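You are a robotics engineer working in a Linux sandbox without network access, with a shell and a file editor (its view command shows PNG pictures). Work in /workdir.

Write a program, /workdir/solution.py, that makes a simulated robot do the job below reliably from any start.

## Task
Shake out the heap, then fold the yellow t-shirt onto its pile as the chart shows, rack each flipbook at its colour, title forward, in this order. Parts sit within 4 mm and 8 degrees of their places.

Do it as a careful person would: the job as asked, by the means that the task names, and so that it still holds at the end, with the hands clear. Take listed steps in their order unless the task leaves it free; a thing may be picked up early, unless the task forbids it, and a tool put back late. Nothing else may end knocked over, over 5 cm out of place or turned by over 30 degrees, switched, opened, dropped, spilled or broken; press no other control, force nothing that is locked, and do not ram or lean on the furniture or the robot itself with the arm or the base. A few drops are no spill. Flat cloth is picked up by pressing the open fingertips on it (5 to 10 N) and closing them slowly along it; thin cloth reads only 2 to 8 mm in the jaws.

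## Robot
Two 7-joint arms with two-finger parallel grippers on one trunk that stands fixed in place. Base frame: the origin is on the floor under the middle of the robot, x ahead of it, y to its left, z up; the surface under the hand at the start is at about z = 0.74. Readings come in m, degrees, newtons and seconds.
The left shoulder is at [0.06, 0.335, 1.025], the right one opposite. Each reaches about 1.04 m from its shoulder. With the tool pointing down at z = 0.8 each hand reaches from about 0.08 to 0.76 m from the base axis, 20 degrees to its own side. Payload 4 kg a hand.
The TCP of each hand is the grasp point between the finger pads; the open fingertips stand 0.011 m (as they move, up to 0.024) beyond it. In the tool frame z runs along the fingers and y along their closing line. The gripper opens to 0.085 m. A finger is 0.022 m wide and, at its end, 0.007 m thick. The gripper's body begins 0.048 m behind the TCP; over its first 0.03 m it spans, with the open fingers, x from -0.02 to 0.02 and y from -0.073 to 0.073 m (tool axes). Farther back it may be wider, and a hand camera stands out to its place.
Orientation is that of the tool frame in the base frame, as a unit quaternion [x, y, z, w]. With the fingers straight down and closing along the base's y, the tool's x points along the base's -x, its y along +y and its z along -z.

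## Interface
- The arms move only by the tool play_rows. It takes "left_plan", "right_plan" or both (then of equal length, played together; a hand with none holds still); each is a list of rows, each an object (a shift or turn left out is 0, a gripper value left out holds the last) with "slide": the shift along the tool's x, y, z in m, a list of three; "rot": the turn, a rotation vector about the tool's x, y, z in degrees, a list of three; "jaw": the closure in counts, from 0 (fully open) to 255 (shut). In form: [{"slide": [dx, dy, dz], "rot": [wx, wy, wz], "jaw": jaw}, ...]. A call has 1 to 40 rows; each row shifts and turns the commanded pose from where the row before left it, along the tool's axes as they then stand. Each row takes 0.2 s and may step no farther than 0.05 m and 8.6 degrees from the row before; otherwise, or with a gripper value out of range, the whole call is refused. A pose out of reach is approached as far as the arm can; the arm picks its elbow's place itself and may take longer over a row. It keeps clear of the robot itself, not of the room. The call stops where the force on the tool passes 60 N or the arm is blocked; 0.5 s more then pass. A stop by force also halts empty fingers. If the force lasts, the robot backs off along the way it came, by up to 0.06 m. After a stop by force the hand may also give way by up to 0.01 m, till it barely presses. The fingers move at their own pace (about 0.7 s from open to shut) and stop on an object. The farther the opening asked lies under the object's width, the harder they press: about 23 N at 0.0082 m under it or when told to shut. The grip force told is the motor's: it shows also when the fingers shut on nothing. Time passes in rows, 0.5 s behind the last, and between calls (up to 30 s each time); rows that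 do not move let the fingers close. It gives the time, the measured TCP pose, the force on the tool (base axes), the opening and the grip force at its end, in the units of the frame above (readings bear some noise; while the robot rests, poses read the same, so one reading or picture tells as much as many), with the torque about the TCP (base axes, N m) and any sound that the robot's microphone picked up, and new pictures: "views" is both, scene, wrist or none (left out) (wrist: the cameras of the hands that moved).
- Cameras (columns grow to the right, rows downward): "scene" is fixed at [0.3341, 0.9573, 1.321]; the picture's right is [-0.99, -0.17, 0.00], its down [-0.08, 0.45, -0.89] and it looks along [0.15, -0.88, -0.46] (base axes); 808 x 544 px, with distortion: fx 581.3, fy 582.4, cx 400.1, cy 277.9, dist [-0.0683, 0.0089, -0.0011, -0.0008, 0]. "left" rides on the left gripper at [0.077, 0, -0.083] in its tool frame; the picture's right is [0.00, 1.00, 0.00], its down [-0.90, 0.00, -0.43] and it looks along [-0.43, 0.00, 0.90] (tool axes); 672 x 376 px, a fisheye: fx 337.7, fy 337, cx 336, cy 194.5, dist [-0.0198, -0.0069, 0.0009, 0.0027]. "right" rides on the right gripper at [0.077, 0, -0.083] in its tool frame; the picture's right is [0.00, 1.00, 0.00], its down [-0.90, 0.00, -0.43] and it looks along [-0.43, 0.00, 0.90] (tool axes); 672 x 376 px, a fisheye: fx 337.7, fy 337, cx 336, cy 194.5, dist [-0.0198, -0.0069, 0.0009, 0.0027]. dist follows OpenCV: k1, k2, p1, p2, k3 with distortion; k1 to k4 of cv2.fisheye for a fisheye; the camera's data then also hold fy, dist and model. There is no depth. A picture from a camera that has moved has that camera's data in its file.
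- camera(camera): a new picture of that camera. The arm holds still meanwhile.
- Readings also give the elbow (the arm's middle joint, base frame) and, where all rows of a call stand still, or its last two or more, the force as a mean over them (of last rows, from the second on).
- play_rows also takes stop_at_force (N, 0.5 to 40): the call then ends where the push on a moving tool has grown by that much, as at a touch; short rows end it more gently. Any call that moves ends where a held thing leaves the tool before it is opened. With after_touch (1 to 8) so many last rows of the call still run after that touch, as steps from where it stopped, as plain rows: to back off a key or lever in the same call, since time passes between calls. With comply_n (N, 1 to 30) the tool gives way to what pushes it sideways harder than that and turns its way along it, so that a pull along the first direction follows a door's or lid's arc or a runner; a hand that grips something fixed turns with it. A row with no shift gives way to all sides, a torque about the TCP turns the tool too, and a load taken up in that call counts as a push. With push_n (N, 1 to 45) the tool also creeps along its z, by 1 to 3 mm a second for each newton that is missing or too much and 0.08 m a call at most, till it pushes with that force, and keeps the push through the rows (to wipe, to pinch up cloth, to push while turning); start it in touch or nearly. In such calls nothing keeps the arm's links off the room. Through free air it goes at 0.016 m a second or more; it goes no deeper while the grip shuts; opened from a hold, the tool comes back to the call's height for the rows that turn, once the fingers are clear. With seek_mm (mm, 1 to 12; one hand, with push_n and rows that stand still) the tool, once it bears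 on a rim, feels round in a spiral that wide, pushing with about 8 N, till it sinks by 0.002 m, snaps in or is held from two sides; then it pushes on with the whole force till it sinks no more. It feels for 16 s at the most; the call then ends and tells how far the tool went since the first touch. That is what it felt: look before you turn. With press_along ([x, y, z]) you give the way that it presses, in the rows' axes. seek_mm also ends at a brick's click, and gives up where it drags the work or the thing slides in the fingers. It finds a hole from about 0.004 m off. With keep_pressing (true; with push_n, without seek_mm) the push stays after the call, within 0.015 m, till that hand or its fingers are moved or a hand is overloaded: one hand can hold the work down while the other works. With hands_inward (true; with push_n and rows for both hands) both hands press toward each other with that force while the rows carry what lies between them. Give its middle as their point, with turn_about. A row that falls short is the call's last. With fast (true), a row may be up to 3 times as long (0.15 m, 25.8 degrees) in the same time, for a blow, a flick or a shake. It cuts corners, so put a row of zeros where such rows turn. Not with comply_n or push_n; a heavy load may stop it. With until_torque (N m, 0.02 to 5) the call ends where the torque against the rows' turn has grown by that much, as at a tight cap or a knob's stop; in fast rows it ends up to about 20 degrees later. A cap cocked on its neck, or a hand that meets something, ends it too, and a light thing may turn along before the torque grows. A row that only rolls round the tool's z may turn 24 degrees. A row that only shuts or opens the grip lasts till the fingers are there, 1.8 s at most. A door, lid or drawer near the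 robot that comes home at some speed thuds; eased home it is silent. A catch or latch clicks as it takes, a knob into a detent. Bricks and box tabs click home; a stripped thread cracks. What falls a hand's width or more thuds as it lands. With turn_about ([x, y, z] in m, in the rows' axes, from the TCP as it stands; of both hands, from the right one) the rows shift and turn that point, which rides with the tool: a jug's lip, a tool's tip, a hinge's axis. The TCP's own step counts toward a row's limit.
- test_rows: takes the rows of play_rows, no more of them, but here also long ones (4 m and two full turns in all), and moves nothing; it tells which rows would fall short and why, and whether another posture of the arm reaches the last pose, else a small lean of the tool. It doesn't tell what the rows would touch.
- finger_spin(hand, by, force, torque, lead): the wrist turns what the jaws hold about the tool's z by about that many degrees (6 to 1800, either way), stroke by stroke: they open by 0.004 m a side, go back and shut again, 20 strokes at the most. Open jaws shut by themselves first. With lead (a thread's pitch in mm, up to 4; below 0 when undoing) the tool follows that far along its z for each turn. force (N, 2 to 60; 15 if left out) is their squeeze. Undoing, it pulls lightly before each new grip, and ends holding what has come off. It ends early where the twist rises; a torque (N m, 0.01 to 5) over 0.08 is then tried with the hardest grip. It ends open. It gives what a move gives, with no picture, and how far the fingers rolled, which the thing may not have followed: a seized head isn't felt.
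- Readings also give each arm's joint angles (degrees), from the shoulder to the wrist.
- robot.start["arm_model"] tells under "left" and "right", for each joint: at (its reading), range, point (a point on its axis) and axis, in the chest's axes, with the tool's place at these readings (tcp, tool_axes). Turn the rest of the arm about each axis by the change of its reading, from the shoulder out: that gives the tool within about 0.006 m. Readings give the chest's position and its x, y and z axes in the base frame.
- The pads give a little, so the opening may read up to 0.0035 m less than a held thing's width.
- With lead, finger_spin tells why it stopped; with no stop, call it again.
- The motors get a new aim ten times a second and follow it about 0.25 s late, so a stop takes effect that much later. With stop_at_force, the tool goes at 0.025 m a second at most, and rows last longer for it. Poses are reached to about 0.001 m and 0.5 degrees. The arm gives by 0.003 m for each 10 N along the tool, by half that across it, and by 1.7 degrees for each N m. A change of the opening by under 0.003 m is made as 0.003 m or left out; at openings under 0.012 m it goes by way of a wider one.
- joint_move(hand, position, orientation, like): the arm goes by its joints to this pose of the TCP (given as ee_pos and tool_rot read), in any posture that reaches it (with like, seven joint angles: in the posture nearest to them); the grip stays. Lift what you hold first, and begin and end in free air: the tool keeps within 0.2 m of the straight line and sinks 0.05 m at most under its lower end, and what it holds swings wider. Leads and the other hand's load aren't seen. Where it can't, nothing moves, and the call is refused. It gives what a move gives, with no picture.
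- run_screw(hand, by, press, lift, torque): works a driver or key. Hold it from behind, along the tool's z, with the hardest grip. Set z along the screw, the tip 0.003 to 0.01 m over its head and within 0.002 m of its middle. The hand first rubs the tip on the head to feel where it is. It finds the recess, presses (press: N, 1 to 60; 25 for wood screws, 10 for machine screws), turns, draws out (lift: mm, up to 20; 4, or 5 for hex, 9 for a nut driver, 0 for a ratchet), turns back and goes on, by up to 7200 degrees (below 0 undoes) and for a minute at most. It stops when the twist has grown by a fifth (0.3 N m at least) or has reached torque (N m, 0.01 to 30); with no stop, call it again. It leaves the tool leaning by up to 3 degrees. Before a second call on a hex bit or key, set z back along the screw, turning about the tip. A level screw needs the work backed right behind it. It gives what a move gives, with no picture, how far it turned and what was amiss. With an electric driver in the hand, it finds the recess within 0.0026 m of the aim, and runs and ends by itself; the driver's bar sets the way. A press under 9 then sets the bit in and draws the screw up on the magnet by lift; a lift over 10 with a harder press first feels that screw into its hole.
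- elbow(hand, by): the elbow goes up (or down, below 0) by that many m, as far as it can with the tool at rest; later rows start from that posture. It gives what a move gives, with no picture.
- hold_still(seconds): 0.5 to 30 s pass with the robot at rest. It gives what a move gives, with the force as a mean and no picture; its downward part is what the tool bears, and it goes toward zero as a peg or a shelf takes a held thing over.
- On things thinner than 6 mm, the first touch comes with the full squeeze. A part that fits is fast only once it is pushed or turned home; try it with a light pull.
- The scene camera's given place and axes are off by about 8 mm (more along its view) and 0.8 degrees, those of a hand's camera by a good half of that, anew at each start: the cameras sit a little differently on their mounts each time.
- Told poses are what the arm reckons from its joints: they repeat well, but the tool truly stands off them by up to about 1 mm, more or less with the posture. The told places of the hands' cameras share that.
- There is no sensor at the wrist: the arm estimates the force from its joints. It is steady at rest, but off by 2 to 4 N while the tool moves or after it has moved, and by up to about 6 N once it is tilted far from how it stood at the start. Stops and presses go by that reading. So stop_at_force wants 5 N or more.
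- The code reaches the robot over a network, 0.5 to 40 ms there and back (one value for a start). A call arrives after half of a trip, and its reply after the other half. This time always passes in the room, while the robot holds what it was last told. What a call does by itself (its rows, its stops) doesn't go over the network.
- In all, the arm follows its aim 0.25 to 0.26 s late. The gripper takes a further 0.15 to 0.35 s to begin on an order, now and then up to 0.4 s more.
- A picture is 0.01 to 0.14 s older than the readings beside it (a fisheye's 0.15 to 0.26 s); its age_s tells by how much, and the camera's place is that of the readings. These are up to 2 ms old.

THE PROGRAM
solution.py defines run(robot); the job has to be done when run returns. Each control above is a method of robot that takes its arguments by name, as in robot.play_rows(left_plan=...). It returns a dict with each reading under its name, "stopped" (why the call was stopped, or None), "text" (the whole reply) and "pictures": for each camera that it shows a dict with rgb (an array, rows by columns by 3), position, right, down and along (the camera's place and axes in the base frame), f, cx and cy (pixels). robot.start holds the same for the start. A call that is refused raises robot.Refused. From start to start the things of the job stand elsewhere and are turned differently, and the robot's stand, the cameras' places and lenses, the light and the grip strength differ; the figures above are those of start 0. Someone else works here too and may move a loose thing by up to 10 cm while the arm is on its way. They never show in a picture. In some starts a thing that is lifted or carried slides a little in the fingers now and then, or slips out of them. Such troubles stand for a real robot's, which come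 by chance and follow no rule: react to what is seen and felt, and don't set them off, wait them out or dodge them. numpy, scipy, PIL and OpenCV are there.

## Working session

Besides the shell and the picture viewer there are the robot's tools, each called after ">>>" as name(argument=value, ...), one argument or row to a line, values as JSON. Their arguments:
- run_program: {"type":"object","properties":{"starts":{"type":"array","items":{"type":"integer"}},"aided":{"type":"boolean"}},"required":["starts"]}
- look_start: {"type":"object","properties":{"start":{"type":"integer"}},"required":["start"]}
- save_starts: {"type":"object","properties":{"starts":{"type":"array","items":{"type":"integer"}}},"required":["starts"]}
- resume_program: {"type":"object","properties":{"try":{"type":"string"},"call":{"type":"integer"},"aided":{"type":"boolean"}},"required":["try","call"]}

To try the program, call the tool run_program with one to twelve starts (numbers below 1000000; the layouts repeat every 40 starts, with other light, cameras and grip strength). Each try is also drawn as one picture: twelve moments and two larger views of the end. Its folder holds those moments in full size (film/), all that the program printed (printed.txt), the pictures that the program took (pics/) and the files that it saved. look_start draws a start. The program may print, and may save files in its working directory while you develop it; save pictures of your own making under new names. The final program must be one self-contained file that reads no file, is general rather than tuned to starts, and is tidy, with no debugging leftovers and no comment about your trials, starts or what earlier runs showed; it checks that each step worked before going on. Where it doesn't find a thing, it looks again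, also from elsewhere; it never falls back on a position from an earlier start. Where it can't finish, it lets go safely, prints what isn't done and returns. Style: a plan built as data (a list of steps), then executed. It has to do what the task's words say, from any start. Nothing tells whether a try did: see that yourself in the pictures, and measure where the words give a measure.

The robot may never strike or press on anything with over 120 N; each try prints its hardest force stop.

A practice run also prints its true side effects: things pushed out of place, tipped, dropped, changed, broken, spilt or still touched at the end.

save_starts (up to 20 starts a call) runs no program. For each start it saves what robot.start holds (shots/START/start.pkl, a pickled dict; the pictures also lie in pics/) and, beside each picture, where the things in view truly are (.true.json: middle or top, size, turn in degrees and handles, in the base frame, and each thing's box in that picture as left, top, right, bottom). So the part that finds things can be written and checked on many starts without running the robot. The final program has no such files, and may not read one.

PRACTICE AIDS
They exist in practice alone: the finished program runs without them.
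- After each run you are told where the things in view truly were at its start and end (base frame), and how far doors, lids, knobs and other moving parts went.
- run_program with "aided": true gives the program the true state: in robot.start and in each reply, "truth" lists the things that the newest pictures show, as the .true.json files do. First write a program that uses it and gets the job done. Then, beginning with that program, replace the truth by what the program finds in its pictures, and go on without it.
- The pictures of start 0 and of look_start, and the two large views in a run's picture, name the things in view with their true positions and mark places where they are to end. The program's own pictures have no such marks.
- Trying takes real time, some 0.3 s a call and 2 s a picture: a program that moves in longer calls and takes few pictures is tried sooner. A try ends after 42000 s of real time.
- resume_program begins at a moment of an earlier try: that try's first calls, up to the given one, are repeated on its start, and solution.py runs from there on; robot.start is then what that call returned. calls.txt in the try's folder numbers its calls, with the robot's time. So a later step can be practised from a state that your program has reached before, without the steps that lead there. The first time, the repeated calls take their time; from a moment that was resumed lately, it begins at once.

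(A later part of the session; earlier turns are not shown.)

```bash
    for ahead, aside in ((0.53, 0.31), (0.5, 0.6), (0.5, 0.02), (0.75, 0.3), (0.36, 0.3)):
        yield look_down(job, hand, Frame(vec(ahead, SIDE[hand] * aside)), 0.52)


def survey_rack(job):
    for view in overviews(job, "left"):
        rough = spot_rack(view)
        if rough:
            calibrate_over(job, "left", rough.point(-0.05, 0, TABLE + 0.05), view)
            measured = measure_rack(look_down(job, "left", rough.moved(-0.03), 0.34), spot_rack(view) or rough)
            if measured and all(colour is not None for colour in measured[1]):
                job.rack, job.colours = measured
                return
    raise Trouble("the rack is not to be seen")


def look_at_pile(job, around, z):
    view = look_down(job, "right", around.moved(-0.025), 0.4)
    shapes = yellow_shapes([view], Patch(around, 0.17, 0.16, z, 0.001))
    return min(shapes, key=lambda shape: np.linalg.norm(around.local(shape.centre)), default=None)


def survey_pile(job):
    for view in overviews(job, "right"):
        shapes = yellow_shapes([view], Patch(Frame(view.place), 0.4, 0.65, PILE_TOP - 0.015, 0.002))
        rough = max(shapes, key=on_grey, default=None)
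        if rough is None or on_grey(rough) < 0.4:
            continue
        calibrate_over(job, "right", rough.centre + vec(0.04, 0, 0), view)
        pile = Frame(rough.centre)
        for _ in range(2):
            shape = look_at_pile(job, pile, PILE_TOP - 0.012)
            pile, length, width = box_of(shape, 0.0) if shape else (pile, 0.0, 0.0)
        print("pile", pile.origin, pile.heading, length, width)
        if abs(length - FOLDED_LONG) < 0.04 and abs(width - 2 * FOLDED_HALF) < 0.04:
            job.pile = pile
            job.last_seen = next((other.centre for other in shapes if other is not rough), pile.point(0.3))
            job.work = work_frame(job)
            return
    raise Trouble("the pile is not to be seen")


def work_frame(job):
    """The free table between pile and rack: midway, but with room for a hand beside the books."""
    gap = -job.rack.local(job.pile.origin)[1]
    return job.rack.moved(-0.236, -np.clip(gap / 2 - 0.005, 0.328, 0.36))


def park(job, hand):
    """Take a hand out to its own side of the work, unless it is there already."""
    place = job.rig.pose(hand)[0]
    if SIDE[hand] * job.work.local(place)[1] < 0.3 or place[2] < TABLE + 0.2:
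        spot = job.work.point(0.22, SIDE[hand] * 0.38, TABLE + 0.3)
        job.rig.travel(hand, *within_reach(hand, spot, facing(0, 15), give=0.2))


def hide_furniture(job, view):
    view.hide(job.pile, 0.13, 0.108, PILE_TOP)
    view.hide(job.rack.moved(-0.076), 0.165, 0.08, BOARD_TOP + BOOK_TALL)
    return view


def observe(job, focus, offsets=(0.0,), height=0.5, z=TABLE + 0.008):
    """The shirt's shape from above `focus`, or None; several sideways offsets see round the fingers."""
    eye = nearer_hand(focus)
    park(job, OTHER[eye])
    views = []
    for left in offsets:
        views.append(hide_furniture(job, look_down(job, eye, Frame(focus).moved(-0.02, left), height)))
    shapes = yellow_shapes(views, Patch(Frame(focus), 0.36, 0.42, z, 0.002))
    return shapes[0] if shapes else None


def find_shirt(job):
    """The shirt's shape, wherever it lies."""
    foci = [job.last_seen] + [job.work.point(*spot) for spot in ((0.2, 0), (0.45, -0.35), (0.45, 0.1), (0.2, 0.45))]
    for focus in foci:
        for _ in range(3):
            shape = observe(job, focus, (0.11, -0.11), z=TABLE + 0.004)
            if shape is None:
                break
            job.last_seen = shape.centre
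            if np.linalg.norm((shape.centre - focus)[:2]) < 0.11:
                return shape
            focus = shape.centre
    raise Trouble("the shirt is not to be seen")
E
cat > src/parts/62_cloth.py <<'E'
# ---------------------------------------------------------------- handling cloth

HOVER = 0.15
PINCH_JAW = 175


def has_cloth(job, hand):
    return 0.0008 < job.rig.opening(hand) < 0.025


def check_hold(job):
    for hand in job.holding:
        if not has_cloth(job, hand):
            raise Trouble(f"the {hand} hand lost the shirt")


def press_and_pinch(job, hand, point, axes, jaw):
    """Press the open fingertips on the cloth, shut them, and shut them home just above the table."""
    rig = job.rig
    rig.follow({hand: [(*tips_at(point, axes, clear), jaw) for clear in (0.03, 0.004)]})
    rig.call("play_rows", **{hand + "_plan": [{"jaw": jaw}] * 2 + [{"jaw": SHUT}]}, push_n=7,
             press_along=(axes.T @ -UP).tolist())
    rig.aims.pop(hand, None)
    rig.move({hand: rig.shifted(hand, 0.02 * UP)})
    rig.jaws({hand: SHUT})


def pinch(job, grips, jaw=PINCH_JAW, clear=None):
    """Pinch the cloth up at {hand: (point, axes)}: by feel, or with the fingertips `clear` of the table."""
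    rig = job.rig
    hovers = {hand: within_reach(hand, point + HOVER * UP, axes, give=0.06) for hand, (point, axes) in grips.items()}
    for hand in sorted(HANDS, key=lambda hand: abs(job.work.local(rig.pose(hand)[0])[1])):
        if hand in grips:
            rig.travel(hand, *hovers[hand])
        elif hand not in job.holding:
            park(job, hand)
    if clear is not None:
        rig.follow({hand: [(*tips_at(point, axes, above), jaw) for above in (0.05, clear + 0.01, clear)]
                    for hand, (point, axes) in grips.items()})
        rig.jaws({hand: SHUT for hand in grips})
    for hand, (point, axes) in grips.items():
        for width in (min(jaw, 150), 120):
            if clear is None and width > 120 or not has_cloth(job, hand):
                press_and_pinch(job, hand, point, axes, width)
        job.holding.add(hand)
    check_hold(job)


def carry(job, ways, quick=False):
    """Lead the holding hands along their ways and check that the cloth came along."""
    if quick:
        job.rig.dash(ways)
    else:
        job.rig.follow(ways, twist=8.4)
    check_hold(job)


def release(job, away=None, jaw=165):
    """Open the holding hands and draw them up, each first a little along its own way `away`."""
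    rig, hands = job.rig, sorted(job.holding)
    job.holding = set()
    rig.jaws({hand: jaw for hand in hands})
    ways = {}
    for hand in hands:
        aside = away[hand] if away else np.zeros(3)
        rise = max(0.03, TABLE + HOVER + 0.02 - rig.tips(hand)[2])
        top = within_reach(hand, rig.tips(hand) + aside + rise * UP, rig.pose(hand)[1], give=0.1)
        ways[hand] = [rig.shifted(hand, aside + 0.02 * UP), top, (*top, OPEN)]
    rig.follow(ways, step=0.07, twist=16.0, slack=0.03, fast=True)


def abreast(job, stations, toe=0.0):
    """Ways for both hands side by side in the work frame, through (ahead, half their distance, height, lean)."""
    return {hand: [within_reach(hand, job.work.point(ahead, SIDE[hand] * half, TABLE + height),
                                facing(job.work.heading - SIDE[hand] * toe, lean))
                   for ahead, half, height, lean in stations] for hand in HANDS}


def shake(job, stroke, times):
    """Jerk what the hands hold up and down."""
    ways = {}
    for hand in job.holding:
        high = within_reach(hand, job.rig.tips(hand) + stroke * UP, job.rig.pose(hand)[1], give=0.06)
        ways[hand] = ([high] * 2 + [job.rig.pose(hand)] * 2) * times
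    carry(job, ways, quick=True)


def grip_toward(hand, point, inward, least=12):
    """A grip whose fingers lean into the cloth as far as the arm's own direction allows."""
    heading = bearing(hand, point)
    heading += np.clip(wrap(heading_of(inward) - heading), -20, 20) * (abs(wrap(heading_of(inward) - heading)) < 90)
    return point, facing(heading, lean_for(hand, [point], heading, least))


def let_go(job):
    """After a trouble: lay down what cloth is held, open the hands and lift them clear."""
    rig = job.rig
    try:
        held = [hand for hand in job.holding if has_cloth(job, hand)]
        if held and max(rig.tips(hand)[2] for hand in held) > TABLE + 0.13:
            middle = np.mean([rig.tips(hand) for hand in job.holding], 0)
            spots = (job.work.point(0.36, 0, max(middle[2], TABLE + 0.3)), job.work.point(0.1, 0, TABLE + 0.07))
            rig.follow({hand: [within_reach(hand, spot + 0.7 * (rig.tips(hand) - middle), facing(0, 20), give=0.1)
                               for spot in spots] for hand in job.holding}, slack=0.05)
            job.last_seen = job.work.point(0.22)
    except Trouble as trouble:
        print(f"The shirt could not be laid down gently: {trouble}")
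    job.holding = set()
    for hand in HANDS:
        try:
            if rig.tips(hand)[2] < TABLE + HOVER + 0.03:
                rig.jaws({hand: max(OPEN, int(228 - 2700 * (rig.opening(hand) + 0.012)))})
                top = within_reach(hand, at_height(rig.tips(hand), TABLE + 0.2), rig.pose(hand)[1], give=0.1)
                rig.move({hand: top}, slack=0.05)
            rig.jaws({hand: OPEN})
        except Trouble as trouble:
            print(f"The {hand} hand could not be drawn back: {trouble}")
E
cat > src/parts/64_spread.py <<'E'
# ---------------------------------------------------------------- shaking out and spreading

def heap_tip(shape):
    """A loose end of a bunched shirt: where its long axis comes out toward the left hand."""
    offsets = (shape.inside - shape.centre)[:, :2]
    axis = np.linalg.eigh(np.cov(offsets.T))[1][:, 1]
    axis *= np.sign(axis @ vec(-1.0, 1.0))
    local = Frame(shape.centre, heading_of(axis)).local(shape.outline)
    if shape.area > 0.045 or np.ptp(local[:, 0]) > 0.3:
        return shape.inset(shape.outline[local[:, 0].argmax()], 0.022)
    rim = shape.outline[(np.abs(local[:, 1]) < 0.012) & (local[:, 0] > 0)]
    return at_height(rim.mean(0) - 0.012 * unit(rim.mean(0) - shape.centre), TABLE)


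def hang_and_lay(job, half):
    """Shake the shirt between both hands and lay it down toward the robot; returns where they let go."""
    rig = job.rig
    lift = {hand: [within_reach(hand, rig.tips(hand) + 0.11 * UP, rig.pose(hand)[1], give=0.04)] for hand in HANDS}
    hang = abreast(job, [(0.37, half, 0.4, 30)], toe=10)
    lay = abreast(job, [(0.42, half, 0.31, 30), (0.16, half - 0.02, 0.08, 15), (0.085, min(half, 0.18), 0.025, 10)], toe=10)
    carry(job, {hand: lift[hand] + hang[hand] for hand in HANDS})
    shake(job, 0.09, 2)
    carry(job, lay)
    ends = {hand: at_height(rig.tips(hand), TABLE) for hand in HANDS}
    release(job, jaw=140)
    job.last_seen = job.work.point(0.23)
    return ends


def shake_out(job, shape, point):
    """Shake the shirt by one point, drag it out long, and take its far tip in the other hand."""
    rig, work = job.rig, job.work

    def aloft(ahead, left, height, lean):
        spot = work.point(ahead, left, TABLE + height)
        return within_reach("right", spot, facing(bearing("right", spot), lean), give=0.2)

    grip = grip_toward("right", point, shape.centre - point, 15)
    lift = [within_reach("right", point + 0.25 * UP, grip[1], give=0.1), aloft(0.33, -0.05, 0.52, 50)]
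    drag = [aloft(0.33, 0.16, 0.48, 45), aloft(0.37, -0.2, 0.09, 15), aloft(0.37, -0.3, 0.045, 15)]
    park(job, "left")
    pinch(job, {"right": grip})
    carry(job, {"right": lift})
    shake(job, 0.11, 2)
    carry(job, {"right": drag})
    job.last_seen = work.point(0.35, -0.08)
    rig.move({"left": sight("left", work.point(0.32, 0.12, TABLE + 0.42), work.point(0.34, 0.05))},
             step=0.07, twist=14.0, fast=True)
    view = hide_furniture(job, rig.look("left"))
    shapes = yellow_shapes([view], Patch(work.moved(0.35, -0.03), 0.25, 0.33, TABLE + 0.004, 0.002))
    if not shapes:
        raise Trouble("the dragged shirt is not to be seen")
    tip = shapes[0].inset(shapes[0].farthest(rig.tips("right")), 0.024)
    pinch(job, {"left": (tip, facing(bearing("left", tip), lean_for("left", [tip], bearing("left", tip), 10)))})
    return hang_and_lay(job, np.linalg.norm(rig.tips("left") - rig.tips("right")) / 2 + 0.004)


def regrip_cuffs(job, shape, ends):
    """Swap one grip for the free tip on its side, so that the shirt hangs by both cuffs."""
    tip = shape.outline[job.work.local(shape.outline)[:, 0].argmax()]
    hand = "left" if job.work.local(tip)[1] > job.work.local(shape.centre)[1] else "right"
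    kept = shape.inside[np.linalg.norm((shape.inside - ends[OTHER[hand]])[:, :2], axis=1).argmin()]
    tip = shape.farthest(kept) if np.linalg.norm(shape.farthest(kept) - tip) < 0.1 else tip
    points = {hand: shape.inset(tip, 0.024), OTHER[hand]: shape.inset(kept, 0.006)}
    pinch(job, {hand: grip_toward(hand, point, shape.centre - point) for hand, point in points.items()})
    return hang_and_lay(job, min(np.linalg.norm(points["left"] - points["right"]) + 0.004, CUFF_SPAN) / 2)


def lay_by_hem(job, shape, hem):
    """Lift the shirt by its hem corners, shake it and lay it down away from the robot."""
    grips = {}
    for hand in HANDS:
        local = hem.local(shape.outline)
        ahead, left = local[(local[:, 0] + SIDE[hand] * local[:, 1] - 9 * (local[:, 0] < -0.07)).argmax()]
        point = hem.point(ahead - 0.02, left - SIDE[hand] * 0.02)
        heading = (hem.heading + bearing(hand, point)) / 2
        grips[hand] = point, facing(heading, lean_for(hand, [point], heading, 15))
    half = np.linalg.norm(grips["left"][0] - grips["right"][0]) / 2 + 0.003
    start = np.mean([job.work.local(point)[0] for point, _ in grips.values()])
    lift = abreast(job, [(start - 0.05, half, 0.12, 15), (0.17, half, 0.46, 15)])
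    lay = abreast(job, [(0.0, half, 0.42, 5), (0.32, half, 0.07, 20), (0.415, half, 0.006, 20)])
    pinch(job, grips, clear=0.0015)
    carry(job, lift)
    shake(job, 0.06, 1)
    carry(job, lay)
    release(job)
    job.last_seen = job.work.point(0.2)


def spread_shirt(job):
    """Look, and take the next step toward a shirt that lies flat, face down, with its collar near."""
    ends, hem_lays = None, 0
    for _ in range(10):
        shape = find_shirt(job)
        hem = find_hem(shape, job.work.heading)
        flat = flat_frame(shape, hem) if hem else None
        if flat and shows_print(shape, flat):
            cuff = shape.outline[flat.local(shape.outline)[:, 1].argmax()]
            ends, hem_lays = shake_out(job, shape, shape.inset(cuff, 0.018)), 0
        elif flat and abs(flat.heading - job.work.heading) < 8 and abs(job.work.local(flat.point(0.13))[1]) < 0.022:
            job.shirt, job.edges = flat, {}
            job.sleeves = {side: shape.side_edge(flat, 0.13, side, 0.008) for side in (1, -1)}
            return
        elif hem and hem_lays < 3:
            lay_by_hem(job, shape, hem)
            ends, hem_lays = None, hem_lays + 1
        elif ends:
            regrip_cuffs(job, shape, ends)
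            ends = None
        else:
            ends, hem_lays = shake_out(job, shape, heap_tip(shape)), 0
    raise Trouble("the shirt would not lie flat")
E
cat > src/parts/66_fold.py <<'E'
# ---------------------------------------------------------------- folding and stacking

SLEEVE_AT, HEM_AT = 0.13, 0.403


def look_at_shirt(job, ahead, height=0.5, z=TABLE + 0.01):
    shape = observe(job, job.shirt.point(ahead), height=height, z=z)
    if shape is None:
        raise Trouble("the shirt is not where it was")
    job.last_seen = shape.centre
    return shape


def fold_over(job, side, ahead, start, end, rise, clear):
    """Pinch the shirt `start` to one side of its middle and carry that point in an arc to `end`."""
    shirt = job.shirt
    points = [shirt.point(ahead, side * start), shirt.point(ahead, side * end)]
    leans = {hand: lean_for(hand, points, shirt.heading, 3 if ahead < 0.25 else 20) for hand in HANDS}
    hand = min(HANDS, key=lambda hand: leans[hand] - 15 * (SIDE[hand] == side))
    arc = []
    for share in np.arange(1, 7) / 6:
        across = (start + end) / 2 + (start - end) / 2 * np.cos(np.pi * share)
        spot = shirt.point(ahead, side * across, TABLE + rise * np.sin(np.pi * share) + 0.018 * share)
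        arc.append(within_reach(hand, spot, facing(shirt.heading, leans[hand], side * 10 * share)))
    park(job, OTHER[hand])
    pinch(job, {hand: (points[0], facing(shirt.heading, leans[hand]))}, clear=clear)
    carry(job, {hand: arc})
    release(job, {hand: -side * 0.02 * shirt.axes[:, 1]}, jaw=185)


def room_beside(job, side):
    """How far from the shirt's middle a hand can pinch a sleeve, clear of the books or the pile's board."""
    spot = job.shirt.point(SLEEVE_AT)
    if side > 0:
        return -job.rack.local(spot)[1] - 0.07 - 0.082
    return job.pile.local(spot)[1] - 0.115 - 0.023


def fold_side(job, side):
    """Fold one side in: first the sleeve, which takes the side along, then the hem's corner."""
    shirt = job.shirt
    wanted = np.clip(2 * FOLDED_HALF - job.edges.get(-side, FOLDED_HALF), 0.082, 0.1)
    start = min(job.sleeves[side] - 0.008, room_beside(job, side), 0.2)
    fold_over(job, side, SLEEVE_AT, start, 2 * (wanted + 0.008) - start, 0.07, 0.0015)
    for tucks in range(3):
        shape = look_at_shirt(job, 0.21)
        edges = [shape.side_edge(shirt, at, side) for at in (0.07, 0.13, 0.22, 0.31, HEM_AT)]
        print("edges", side, round(start, 3), round(wanted, 3), np.round(edges, 3))
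        if max(edges[:2]) > wanted + 0.022:
            raise Trouble("the sleeve did not fold in")
        if edges[-1] < wanted + 0.004 and max(edges) < wanted + 0.022:
            job.edges[side] = np.median(edges[:4])
            return
        if tucks < 2:
            corner = min(2 * edges[-1] - BODY_HALF + 0.008, edges[-1] - 0.008)
            fold_over(job, side, HEM_AT, corner, 0.018, 0.025, 0.0025)
    raise Trouble("the hem's corner would not fold in")


def fold_hem(job):
    """Take the hem by its corners and lay it down below the collar, turning the hands over with it."""
    shape, shirt = look_at_shirt(job, 0.21), job.shirt
    collar, hem = shape.end_edge(shirt, 0.0, -1, 0.07), shape.end_edge(shirt, 0.0, 1, 0.07)
    start = hem - 0.013
    end = collar + 2 * (FOLDED_LONG + 0.011) - (hem - collar) + 0.013
    middle = (job.edges[1] - job.edges[-1]) / 2
    grips, arcs = {}, {}
    for hand, side in SIDE.items():
        across = side * (shape.side_edge(shirt, start - 0.011, side) - 0.014)
        point, heading = shirt.point(start, across), shirt.heading - side * 45
        grips[hand] = point, facing(heading, lean_for(hand, [point], heading, 28))
        arcs[hand] = []
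        for share in vec(25, 50, 75, 100, 125, 150, 165, 180) / 180:
            ahead = (start + end) / 2 + (start - end) / 2 * np.cos(np.pi * share)
            height = 0.4 * (start - end) * np.sin(np.pi * share) + 0.03 * share
            axes = tilted(facing(heading - side * 75 * share), heading - side * 40 * min(1, 1.5 * share), 28)
            arcs[hand].append((ahead, across, height, axes))
    drift = middle - np.mean([arc[0][1] for arc in arcs.values()])
    ways = {hand: [within_reach(hand, shirt.point(ahead, across + drift * (i + 1) / len(arc), TABLE + height), axes)
                   for i, (ahead, across, height, axes) in enumerate(arc)] for hand, arc in arcs.items()}
    pinch(job, grips, jaw=160, clear=0.003)
    carry(job, ways)
    release(job, {hand: shirt.axes @ vec(-0.02, SIDE[hand] * 0.012, 0) for hand in HANDS}, jaw=185)


def stack_shirt(job):
    """Lift the folded shirt by the corners of its fold and lay it, turned over, on the pile."""
    shape = look_at_shirt(job, 0.12, 0.4, TABLE + 0.02)
    packet, length, width = box_of(shape, job.shirt.heading)
    print("packet", packet.origin, packet.heading, length, width, shape.area / length / width)
    if abs(length - FOLDED_LONG) > 0.03 or abs(width - 2 * FOLDED_HALF) > 0.03:
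        raise Trouble("the folded shirt is not of the chart's size")
    points = {}
    for hand, side in SIDE.items():
        across = side * (shape.side_edge(packet, length / 2 - 0.035, side) - 0.026)
        points[hand] = packet.point(shape.end_edge(packet, across, 1) - 0.011, across)
    half = np.linalg.norm(points["left"] - points["right"]) / 2 + 0.001
    fold = Frame((points["left"] + points["right"]) / 2, packet.heading)
    splay = {"left": 28, "right": 24}

    def both(frame, ahead, z):
        return {hand: within_reach(hand, frame.point(ahead, side * half, z),
                                   facing(frame.heading - side * 90, splay[hand])) for hand, side in SIDE.items()}

    pile, reach = job.pile, length / 2
    cruise = PILE_TOP + length + 0.02
    lift = [both(fold, -0.03, TABLE + 0.08), both(fold, -0.1, TABLE + 0.17), both(fold, -0.13, cruise)]
    lay = [both(pile, reach + 0.025, cruise), both(pile, reach + 0.025, cruise),
           both(pile, reach + 0.025, PILE_TOP + length - 0.012), both(pile, reach - 0.025, PILE_TOP + length - 0.067),
           both(pile, 0.062 - reach, PILE_TOP + 0.045), both(pile, 0.016 - reach, PILE_TOP + 0.014)]
    grips = {}
    for hand, side in SIDE.items():
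        heading = packet.heading - side * 90
        grips[hand] = points[hand], facing(heading, lean_for(hand, [points[hand]], heading, splay[hand]))
    pinch(job, grips, jaw=140, clear=0.004)
    carry(job, {hand: [station[hand] for station in lift + lay[:2]] for hand in HANDS})
    job.rig.follow({hand: [station[hand] for station in lay[2:]] for hand in HANDS}, step=0.035)
    check_hold(job)
    release(job, {hand: pile.axes @ vec(-0.012, SIDE[hand] * 0.005, 0) for hand in HANDS}, jaw=160)
    park(job, "left")
    shape = look_at_pile(job, pile, PILE_TOP + 0.01)
    local = pile.local(shape.outline)
    print("stacked", local.min(0), local.max(0))
E
cat > src/parts/70_books.py <<'E'
# ---------------------------------------------------------------- racking the books

BOOK_JAW, BOOK_GRIP_DEPTH = 48, 0.012


def pocket_of(job, slot):
    """The frame of a pocket and the height of its floor."""
    ahead, left, dot_z = DOTS[slot]
    return job.rack.moved(ahead + DOT_TO_POCKET, left), dot_z - 0.001


def filled_pockets(job):
    """Look down on the rack, bring its place up to date and tell which pockets hold their books."""
    view = look_down(job, "left", job.rack.moved(0.02), 0.37)
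    measured = measure_rack(view, job.rack)
    if measured:
        job.rack = measured[0]
    pockets = [pocket_of(job, slot) for slot in range(len(DOTS))]
    return [find_book(view, pocket, (0.012, 0.007), colour, floor + BOOK_TALL) is not None
            for (pocket, floor), colour in zip(pockets, job.colours)]


def find_standing_book(job, slot):
    for ahead, left in ((-0.15, 0.0), (-0.1, 0.0), (-0.15, -0.12), (-0.15, 0.12)):
        view = look_down(job, "left", job.rack.moved(ahead, left), 0.37)
        book = find_book(view, job.rack.moved(-0.16, left), (0.09, 0.09), job.colours[slot], BOARD_TOP + BOOK_TALL)
        if book:
            return book
    raise Trouble("the book is not to be seen")


def seat_book(job, seat, axes, pocket):
    """Lower the held book into a pocket, trying to either side where it meets the rim."""
    rig = job.rig
    for ahead, left in ((0, 0), (0.004, 0), (-0.004, 0), (0, 0.002), (0, -0.002), (0.009, 0), (-0.009, 0)):
        spot = seat + pocket.axes @ vec(ahead, left, 0)
        rig.move({"left": (spot + (POCKET_DEPTH + 0.012) * UP, axes)}, step=0.03)
        for force in (10, 14):
            rig.move({"left": (spot - 0.002 * UP, axes)}, stop_at_force=force)
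            short = rig.pose("left")[0][2] - seat[2]
            print("short", short)
            if short < POCKET_DEPTH / 2:
                return True
        rig.move({"left": rig.shifted("left", 0.008 * UP)})
    return False


def carry_book(job, slot, book):
    rig = job.rig
    pocket, floor = pocket_of(job, slot)
    held = BOOK_TALL - BOOK_GRIP_DEPTH
    grip, seat = book.point(0, 0, BOARD_TOP + held), pocket.point(0, 0, floor + held)
    cruise = max(BOARD_TOP, floor - 0.02) + BOOK_TALL + 0.015 + held
    lean = lean_for("left", [at_height(seat, cruise - FINGER_TIP)], pocket.heading)
    take, put = facing(book.heading, lean), facing(pocket.heading, lean)
    rig.travel("left", grip + 0.1 * UP, take)
    rig.follow({"left": [(grip + 0.04 * UP, take, BOOK_JAW)] * 2})
    if rig.move({"left": (grip, take)}, stop_at_force=10):
        raise Trouble("the fingers met something beside the book")
    rig.jaws({"left": SHUT})
    if abs(rig.opening("left") - BOOK_WIDE) > 0.006:
        raise Trouble("the book is not in the fingers")
    way = [(grip + 0.025 * UP, take), (at_height(grip, cruise), take), (at_height(seat, cruise), put)]
    rig.follow({"left": way + [(seat + 0.04 * UP, put)]}, step=0.03)
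    seated = seat_book(job, seat, put, pocket)
    if not seated:
        rig.follow({"left": way[::-1]}, step=0.03)
        rig.move({"left": (grip, take)}, stop_at_force=12)
    rig.jaws({"left": BOOK_JAW + 12})
    rig.follow({"left": [rig.shifted("left", 0.07 * UP), (*rig.shifted("left", 0.08 * UP), OPEN)]})
    if not seated:
        raise Trouble("the book would not go into its pocket")


def rack_book(job, slot):
    if not filled_pockets(job)[slot]:
        carry_book(job, slot, find_standing_book(job, slot))


def check_rack(job):
    filled = filled_pockets(job)
    if not all(filled):
        raise Trouble(f"{filled.count(False)} of the pockets lack their books")
E
cat > src/parts/90_plan.py <<'E'
# ---------------------------------------------------------------- the plan

def clear_hands(job):
    for hand in HANDS:
        park(job, hand)


# A step is tried up to `tries` times, each time from the step named `again_from`.
Step = namedtuple("Step", "name action needs tries again_from", defaults=(None,))

FIND_RACK, FIND_PILE = "find the rack", "find the pile"
SPREAD = "shake the shirt out and spread it face down"
LEFT_IN, RIGHT_IN, HEM_UP = "fold the left side in", "fold the right side in", "fold the hem up"
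BOOKS = [f"rack the book of pocket {slot + 1}" for slot in range(len(DOTS))]

PLAN = [
    Step(FIND_RACK, survey_rack, None, 2),
    Step(FIND_PILE, survey_pile, FIND_RACK, 2),
    Step(SPREAD, spread_shirt, FIND_PILE, 4),
    Step(LEFT_IN, partial(fold_side, side=1), SPREAD, 3, SPREAD),
    Step(RIGHT_IN, partial(fold_side, side=-1), LEFT_IN, 3, SPREAD),
    Step(HEM_UP, fold_hem, RIGHT_IN, 3, SPREAD),
    Step("turn the shirt over onto its pile", stack_shirt, HEM_UP, 3, SPREAD),
    *(Step(name, partial(rack_book, slot=slot), FIND_RACK, 4) for slot, name in enumerate(BOOKS)),
    Step("check the rack", check_rack, FIND_RACK, 2, BOOKS[0]),
    Step("take the hands clear", clear_hands, FIND_PILE, 2),
]


def execute(job, plan):
    """Run the steps in order; returns the names of those that are not done."""
    names = [step.name for step in plan]
    done, failures, index = {None}, Counter(), 0
    while index < len(plan):
        step = plan[index]
        index += 1
        done.discard(step.name)
        if step.needs not in done or failures[step.name] >= step.tries:
            continue
        try:
            step.action(job)
            done.add(step.name)
        except Trouble as trouble:
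            print(f"Trouble at '{step.name}': {trouble}")
            let_go(job)
            failures[step.name] += 1
            if failures[step.name] < step.tries:
                index = names.index(step.again_from or step.name)
    return [name for name in names if name not in done]


def run(robot):
    undone = execute(Job(robot), PLAN)
    print("Not done: " + "; ".join(undone) if undone else "All steps are done.")
E
python3 src/build.py; cat > tmp/t4.py <<'E'
import sys; sys.path.insert(0,'/workdir/src')
from hook import *
import glob
ims=[]
def draw(sh,pts=(),col=(255,0,0)):
    im=sh.views[0].sample(sh.patch.points)[0].copy()
    def cell(p): l=sh.patch.frame.local(p); return (int(round((l[1]-sh.patch.left[0])/sh.patch.pitch)),int(round((l[0]-sh.patch.ahead[0])/sh.patch.pitch)))
    for p in sh.outline: im[cell(p)[::-1]]=(0,0,255)
    for p in pts: cv2.circle(im,cell(p),3,col,-1)
    return im
for s in (7,47,87,39,79,6,46,32):
    v=load(sorted(glob.glob(f'runs/008_start{s}/pics/*_right.png'))[-1])
    T={t['name']:t for t in truth(s)}
    if 'shirt pile board' in T: v.hide(Frame(vec(*T['shirt pile board']['centre']),T['shirt pile board']['yaw']+90),0.13,0.108,PILE_TOP)
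    sh=yellow_shapes([v],Patch(Frame(v.place),0.3,0.33,0.744,0.002))[0]
    print(s,end=' '); h=find_hem(sh,0)
    if h: flat_frame(sh,h)
    shows_print(sh,Frame(sh.centre).moved(-0.165))
    ims.append(draw(sh,[h.point(0,u) for u in (-.153,0,.153)] if h else []))
v=load(sorted(glob.glob('runs/009_start47/pics/*_right.png'))[-1]); sh=yellow_shapes([v],Patch(Frame(v.place),0.3,0.33,0.744,0.002))[0]
f=flat_frame(sh,find_hem(sh,0)); shows_print(sh,f); ims.append(draw(sh,[f.point(0)]))
for s,fn in [(s,f'runs/006_start{s}/pics/009_right.png') for s in (1,4,7,8,18,37)]+[(s,f'runs/020_start{s}/pics/'+sorted(os.listdir(f'runs/020_start{s}/pics'))[-1]) for s in (20,18,31,37)]:
    v=load(fn); t=[t for t in truth(s) if t['name']=='yellow t-shirt'][0]
    shs=yellow_shapes([v],Patch(Frame(t['centre']),0.16,0.16,0.744,0.002)); sh=shs[0]
    sl,neck,c=vec(*t['own_corners'][2]),vec(*t['neck']),vec(*t['centre']); gl=sl+0.3*(neck-sl); gl+=0.008*unit(gl-c)
    p=heap_tip(sh); print(s,'tip err',p-gl,sh.area)
    if len(ims)<12: ims.append(cv2.resize(draw(sh,[p]),None,fx=1.8,fy=1.8))
for s in (47,32,18,37,20,2,31,13):
    v=load(f'runs/020_start{s}/pics/006_right.png') if os.path.exists(f'runs/020_start{s}/pics/006_right.png') else load(sorted(glob.glob(f'runs/020_start{s}/pics/*_right.png'))[1])
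    shs=yellow_shapes([v],Patch(Frame(v.place),0.4,0.65,PILE_TOP-0.015,0.002)); print(s,[(np.round(x.centre[:2],2),round(x.area,3),round(on_grey(x),2)) for x in shs])
show('tmp/m.png',ims,4)
E
python3 tmp/t4.py | sed 's/np.float64//g'
```

```text
7 hem miss 0.006586045538405658
flat? 0.2915146820370104 [ 0. -0.] [0.162 0.163] [0.16  0.158 0.    0.   ] [ 0.3972 -0.0896  0.    ] -1.787807668089557
print share [(0.005509641873278237)]
47 hem miss 0.005652803074924862
flat? 0.2966694137872925 [ 0. -0.] [0.164 0.161] [0.158 0.157 0.    0.   ] [ 0.3924 -0.0895  0.    ] -2.982977882386264
print share [(0.0)]
87 hem miss 0.0032615809975670325
flat? 0.2920117552611421 [-0.003  0.004] [0.16  0.159] [0.155 0.153 0.    0.   ] [ 0.3947 -0.0942  0.    ] -3.229869097649697
print share [(0.0019358201176382995)]
39 hem miss 0.01903381551139821
print share [(0.01429528702255975)]
79 hem miss 0.017756220280800247
print share [(0.02099620281438463)]
6 hem miss 0.006982144518122527
flat? 0.30250070627045056 [0.011 0.001] [0.16  0.162] [0.16  0.161 0.    0.   ] [0.3818 0.0164 0.    ] -4.131751295451667
print share [(0.0)]
46 hem miss 0.017264157986700113
print share [(0.03290894199985109)]
32 hem miss 0.008578563213187717
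flat? 0.3116598171019367 [-0.006  0.005] [0.165 0.164] [0.164 0.164 0.106 0.088] [0.4023 0.0085 0.    ] -5.273656991654756
print share [(0.0014890923981833073)]
hem miss 0.0022648133910701806
flat? 0.4348131334462429 [0.027 0.027] [0.2   0.206] [0.154 0.156 0.156 0.154] [ 0.2961 -0.0751  0.    ] -1.4850695139440986
print share [(0.0)]
1 tip err [-0.014   0.0025  0.0017] 0.029547999999999998
4 tip err [-0.0099 -0.0003  0.0017] 0.028936
7 tip err [-0.0125  0.0021  0.0017] 0.029976
8 tip err [-0.0048 -0.001   0.0016] 0.028852
18 tip err [-0.0126  0.0013  0.0017] 0.031452
37 tip err [-0.0129 -0.0041  0.0016] 0.030704
20 tip err [-0.0029 -0.0119  0.0017] 0.028928
18 tip err [-0.0135  0.0007  0.0017] 0.031348
31 tip err [-0.0134  0.0025  0.0017] 0.029764
37 tip err [-0.012  -0.0042  0.0016] 0.031052
47 [(array([ 0.41, -0.4 ]), (0.028), (0.79)), (array([ 0.72, -0.42]), (0.026), (0.0))]
32 [(array([ 0.44, -0.37]), (0.038), (0.77)), (array([ 0.77, -0.33]), (0.028), (0.0))]
18 [(array([ 0.51, -0.72]), (0.029), (0.63)), (array([ 0.79, -0.63]), (0.028), (0.0))]
37 [(array([0.73, 0.07]), (0.031), (0.0))]
20 [(array([ 0.63, -0.51]), (0.035), (0.67)), (array([ 0.88, -0.43]), (0.019), (0.0))]
2 [(array([ 0.69, -0.45]), (0.025), (0.0))]
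31 [(array([ 0.6 , -0.49]), (0.031), (0.72)), (array([ 0.89, -0.4 ]), (0.017), (0.0))]
13 [(array([ 0.52, -0.42]), (0.028), (0.85)), (array([ 0.81, -0.38]), (0.027), (0.0))]
```

View /workdir/tmp/m.png

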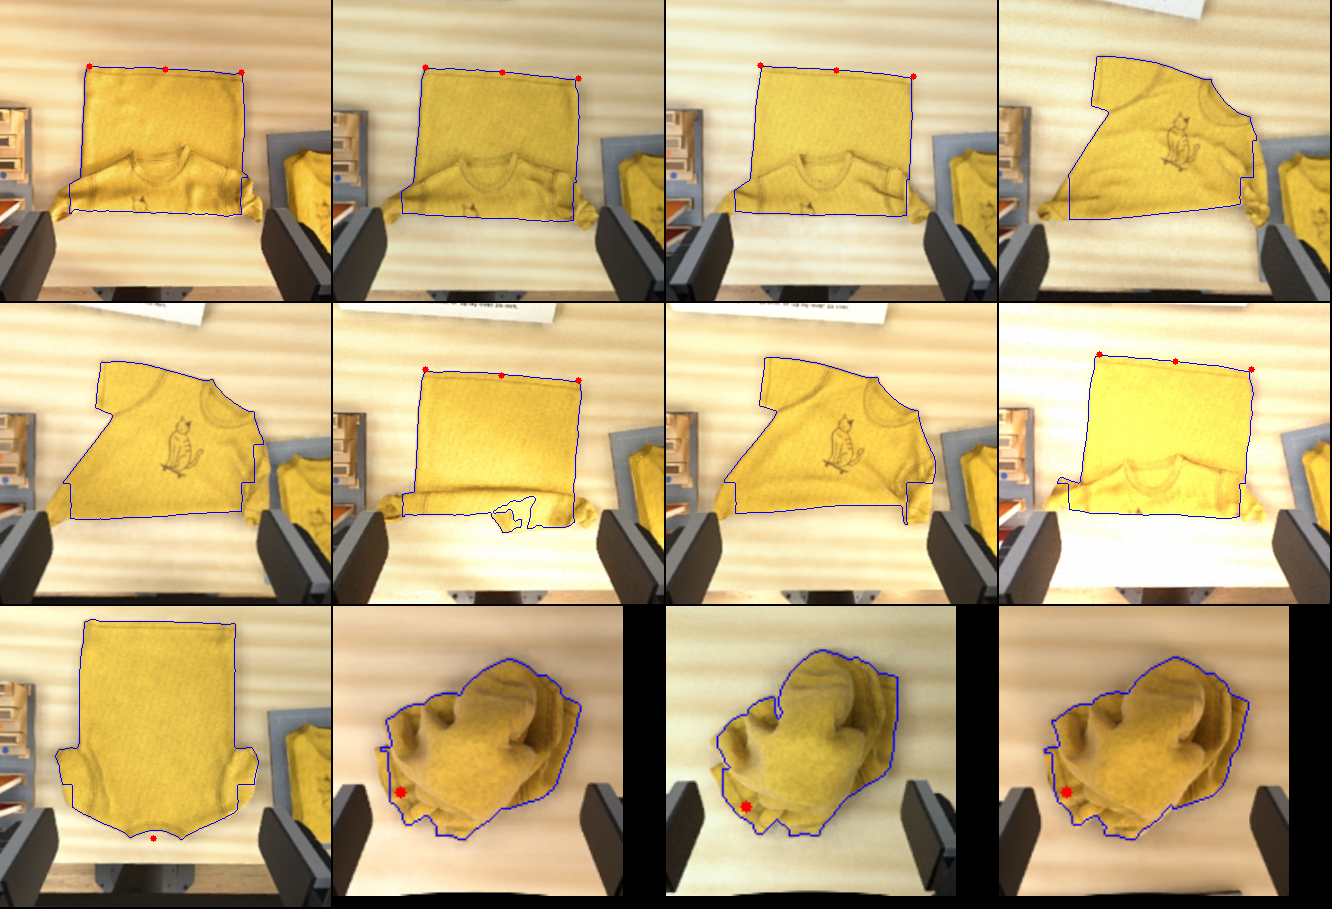

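```bash
cd /workdir; ls src/parts; wc -l src/parts/*.py
```

```text
00_head.py
10_geometry.py
20_view.py
30_rig.py
40_findrack.py
50_findshirt.py
60_survey.py
62_cloth.py
64_spread.py
66_fold.py
70_books.py
90_plan.py
   42 src/parts/00_head.py
  132 src/parts/10_geometry.py
   99 src/parts/20_view.py
  101 src/parts/30_rig.py
  103 src/parts/40_findrack.py
  125 src/parts/50_findshirt.py
  126 src/parts/60_survey.py
  117 src/parts/62_cloth.py
  112 src/parts/64_spread.py
  123 src/parts/66_fold.py
   83 src/parts/70_books.py
   54 src/parts/90_plan.py
 1217 total
```

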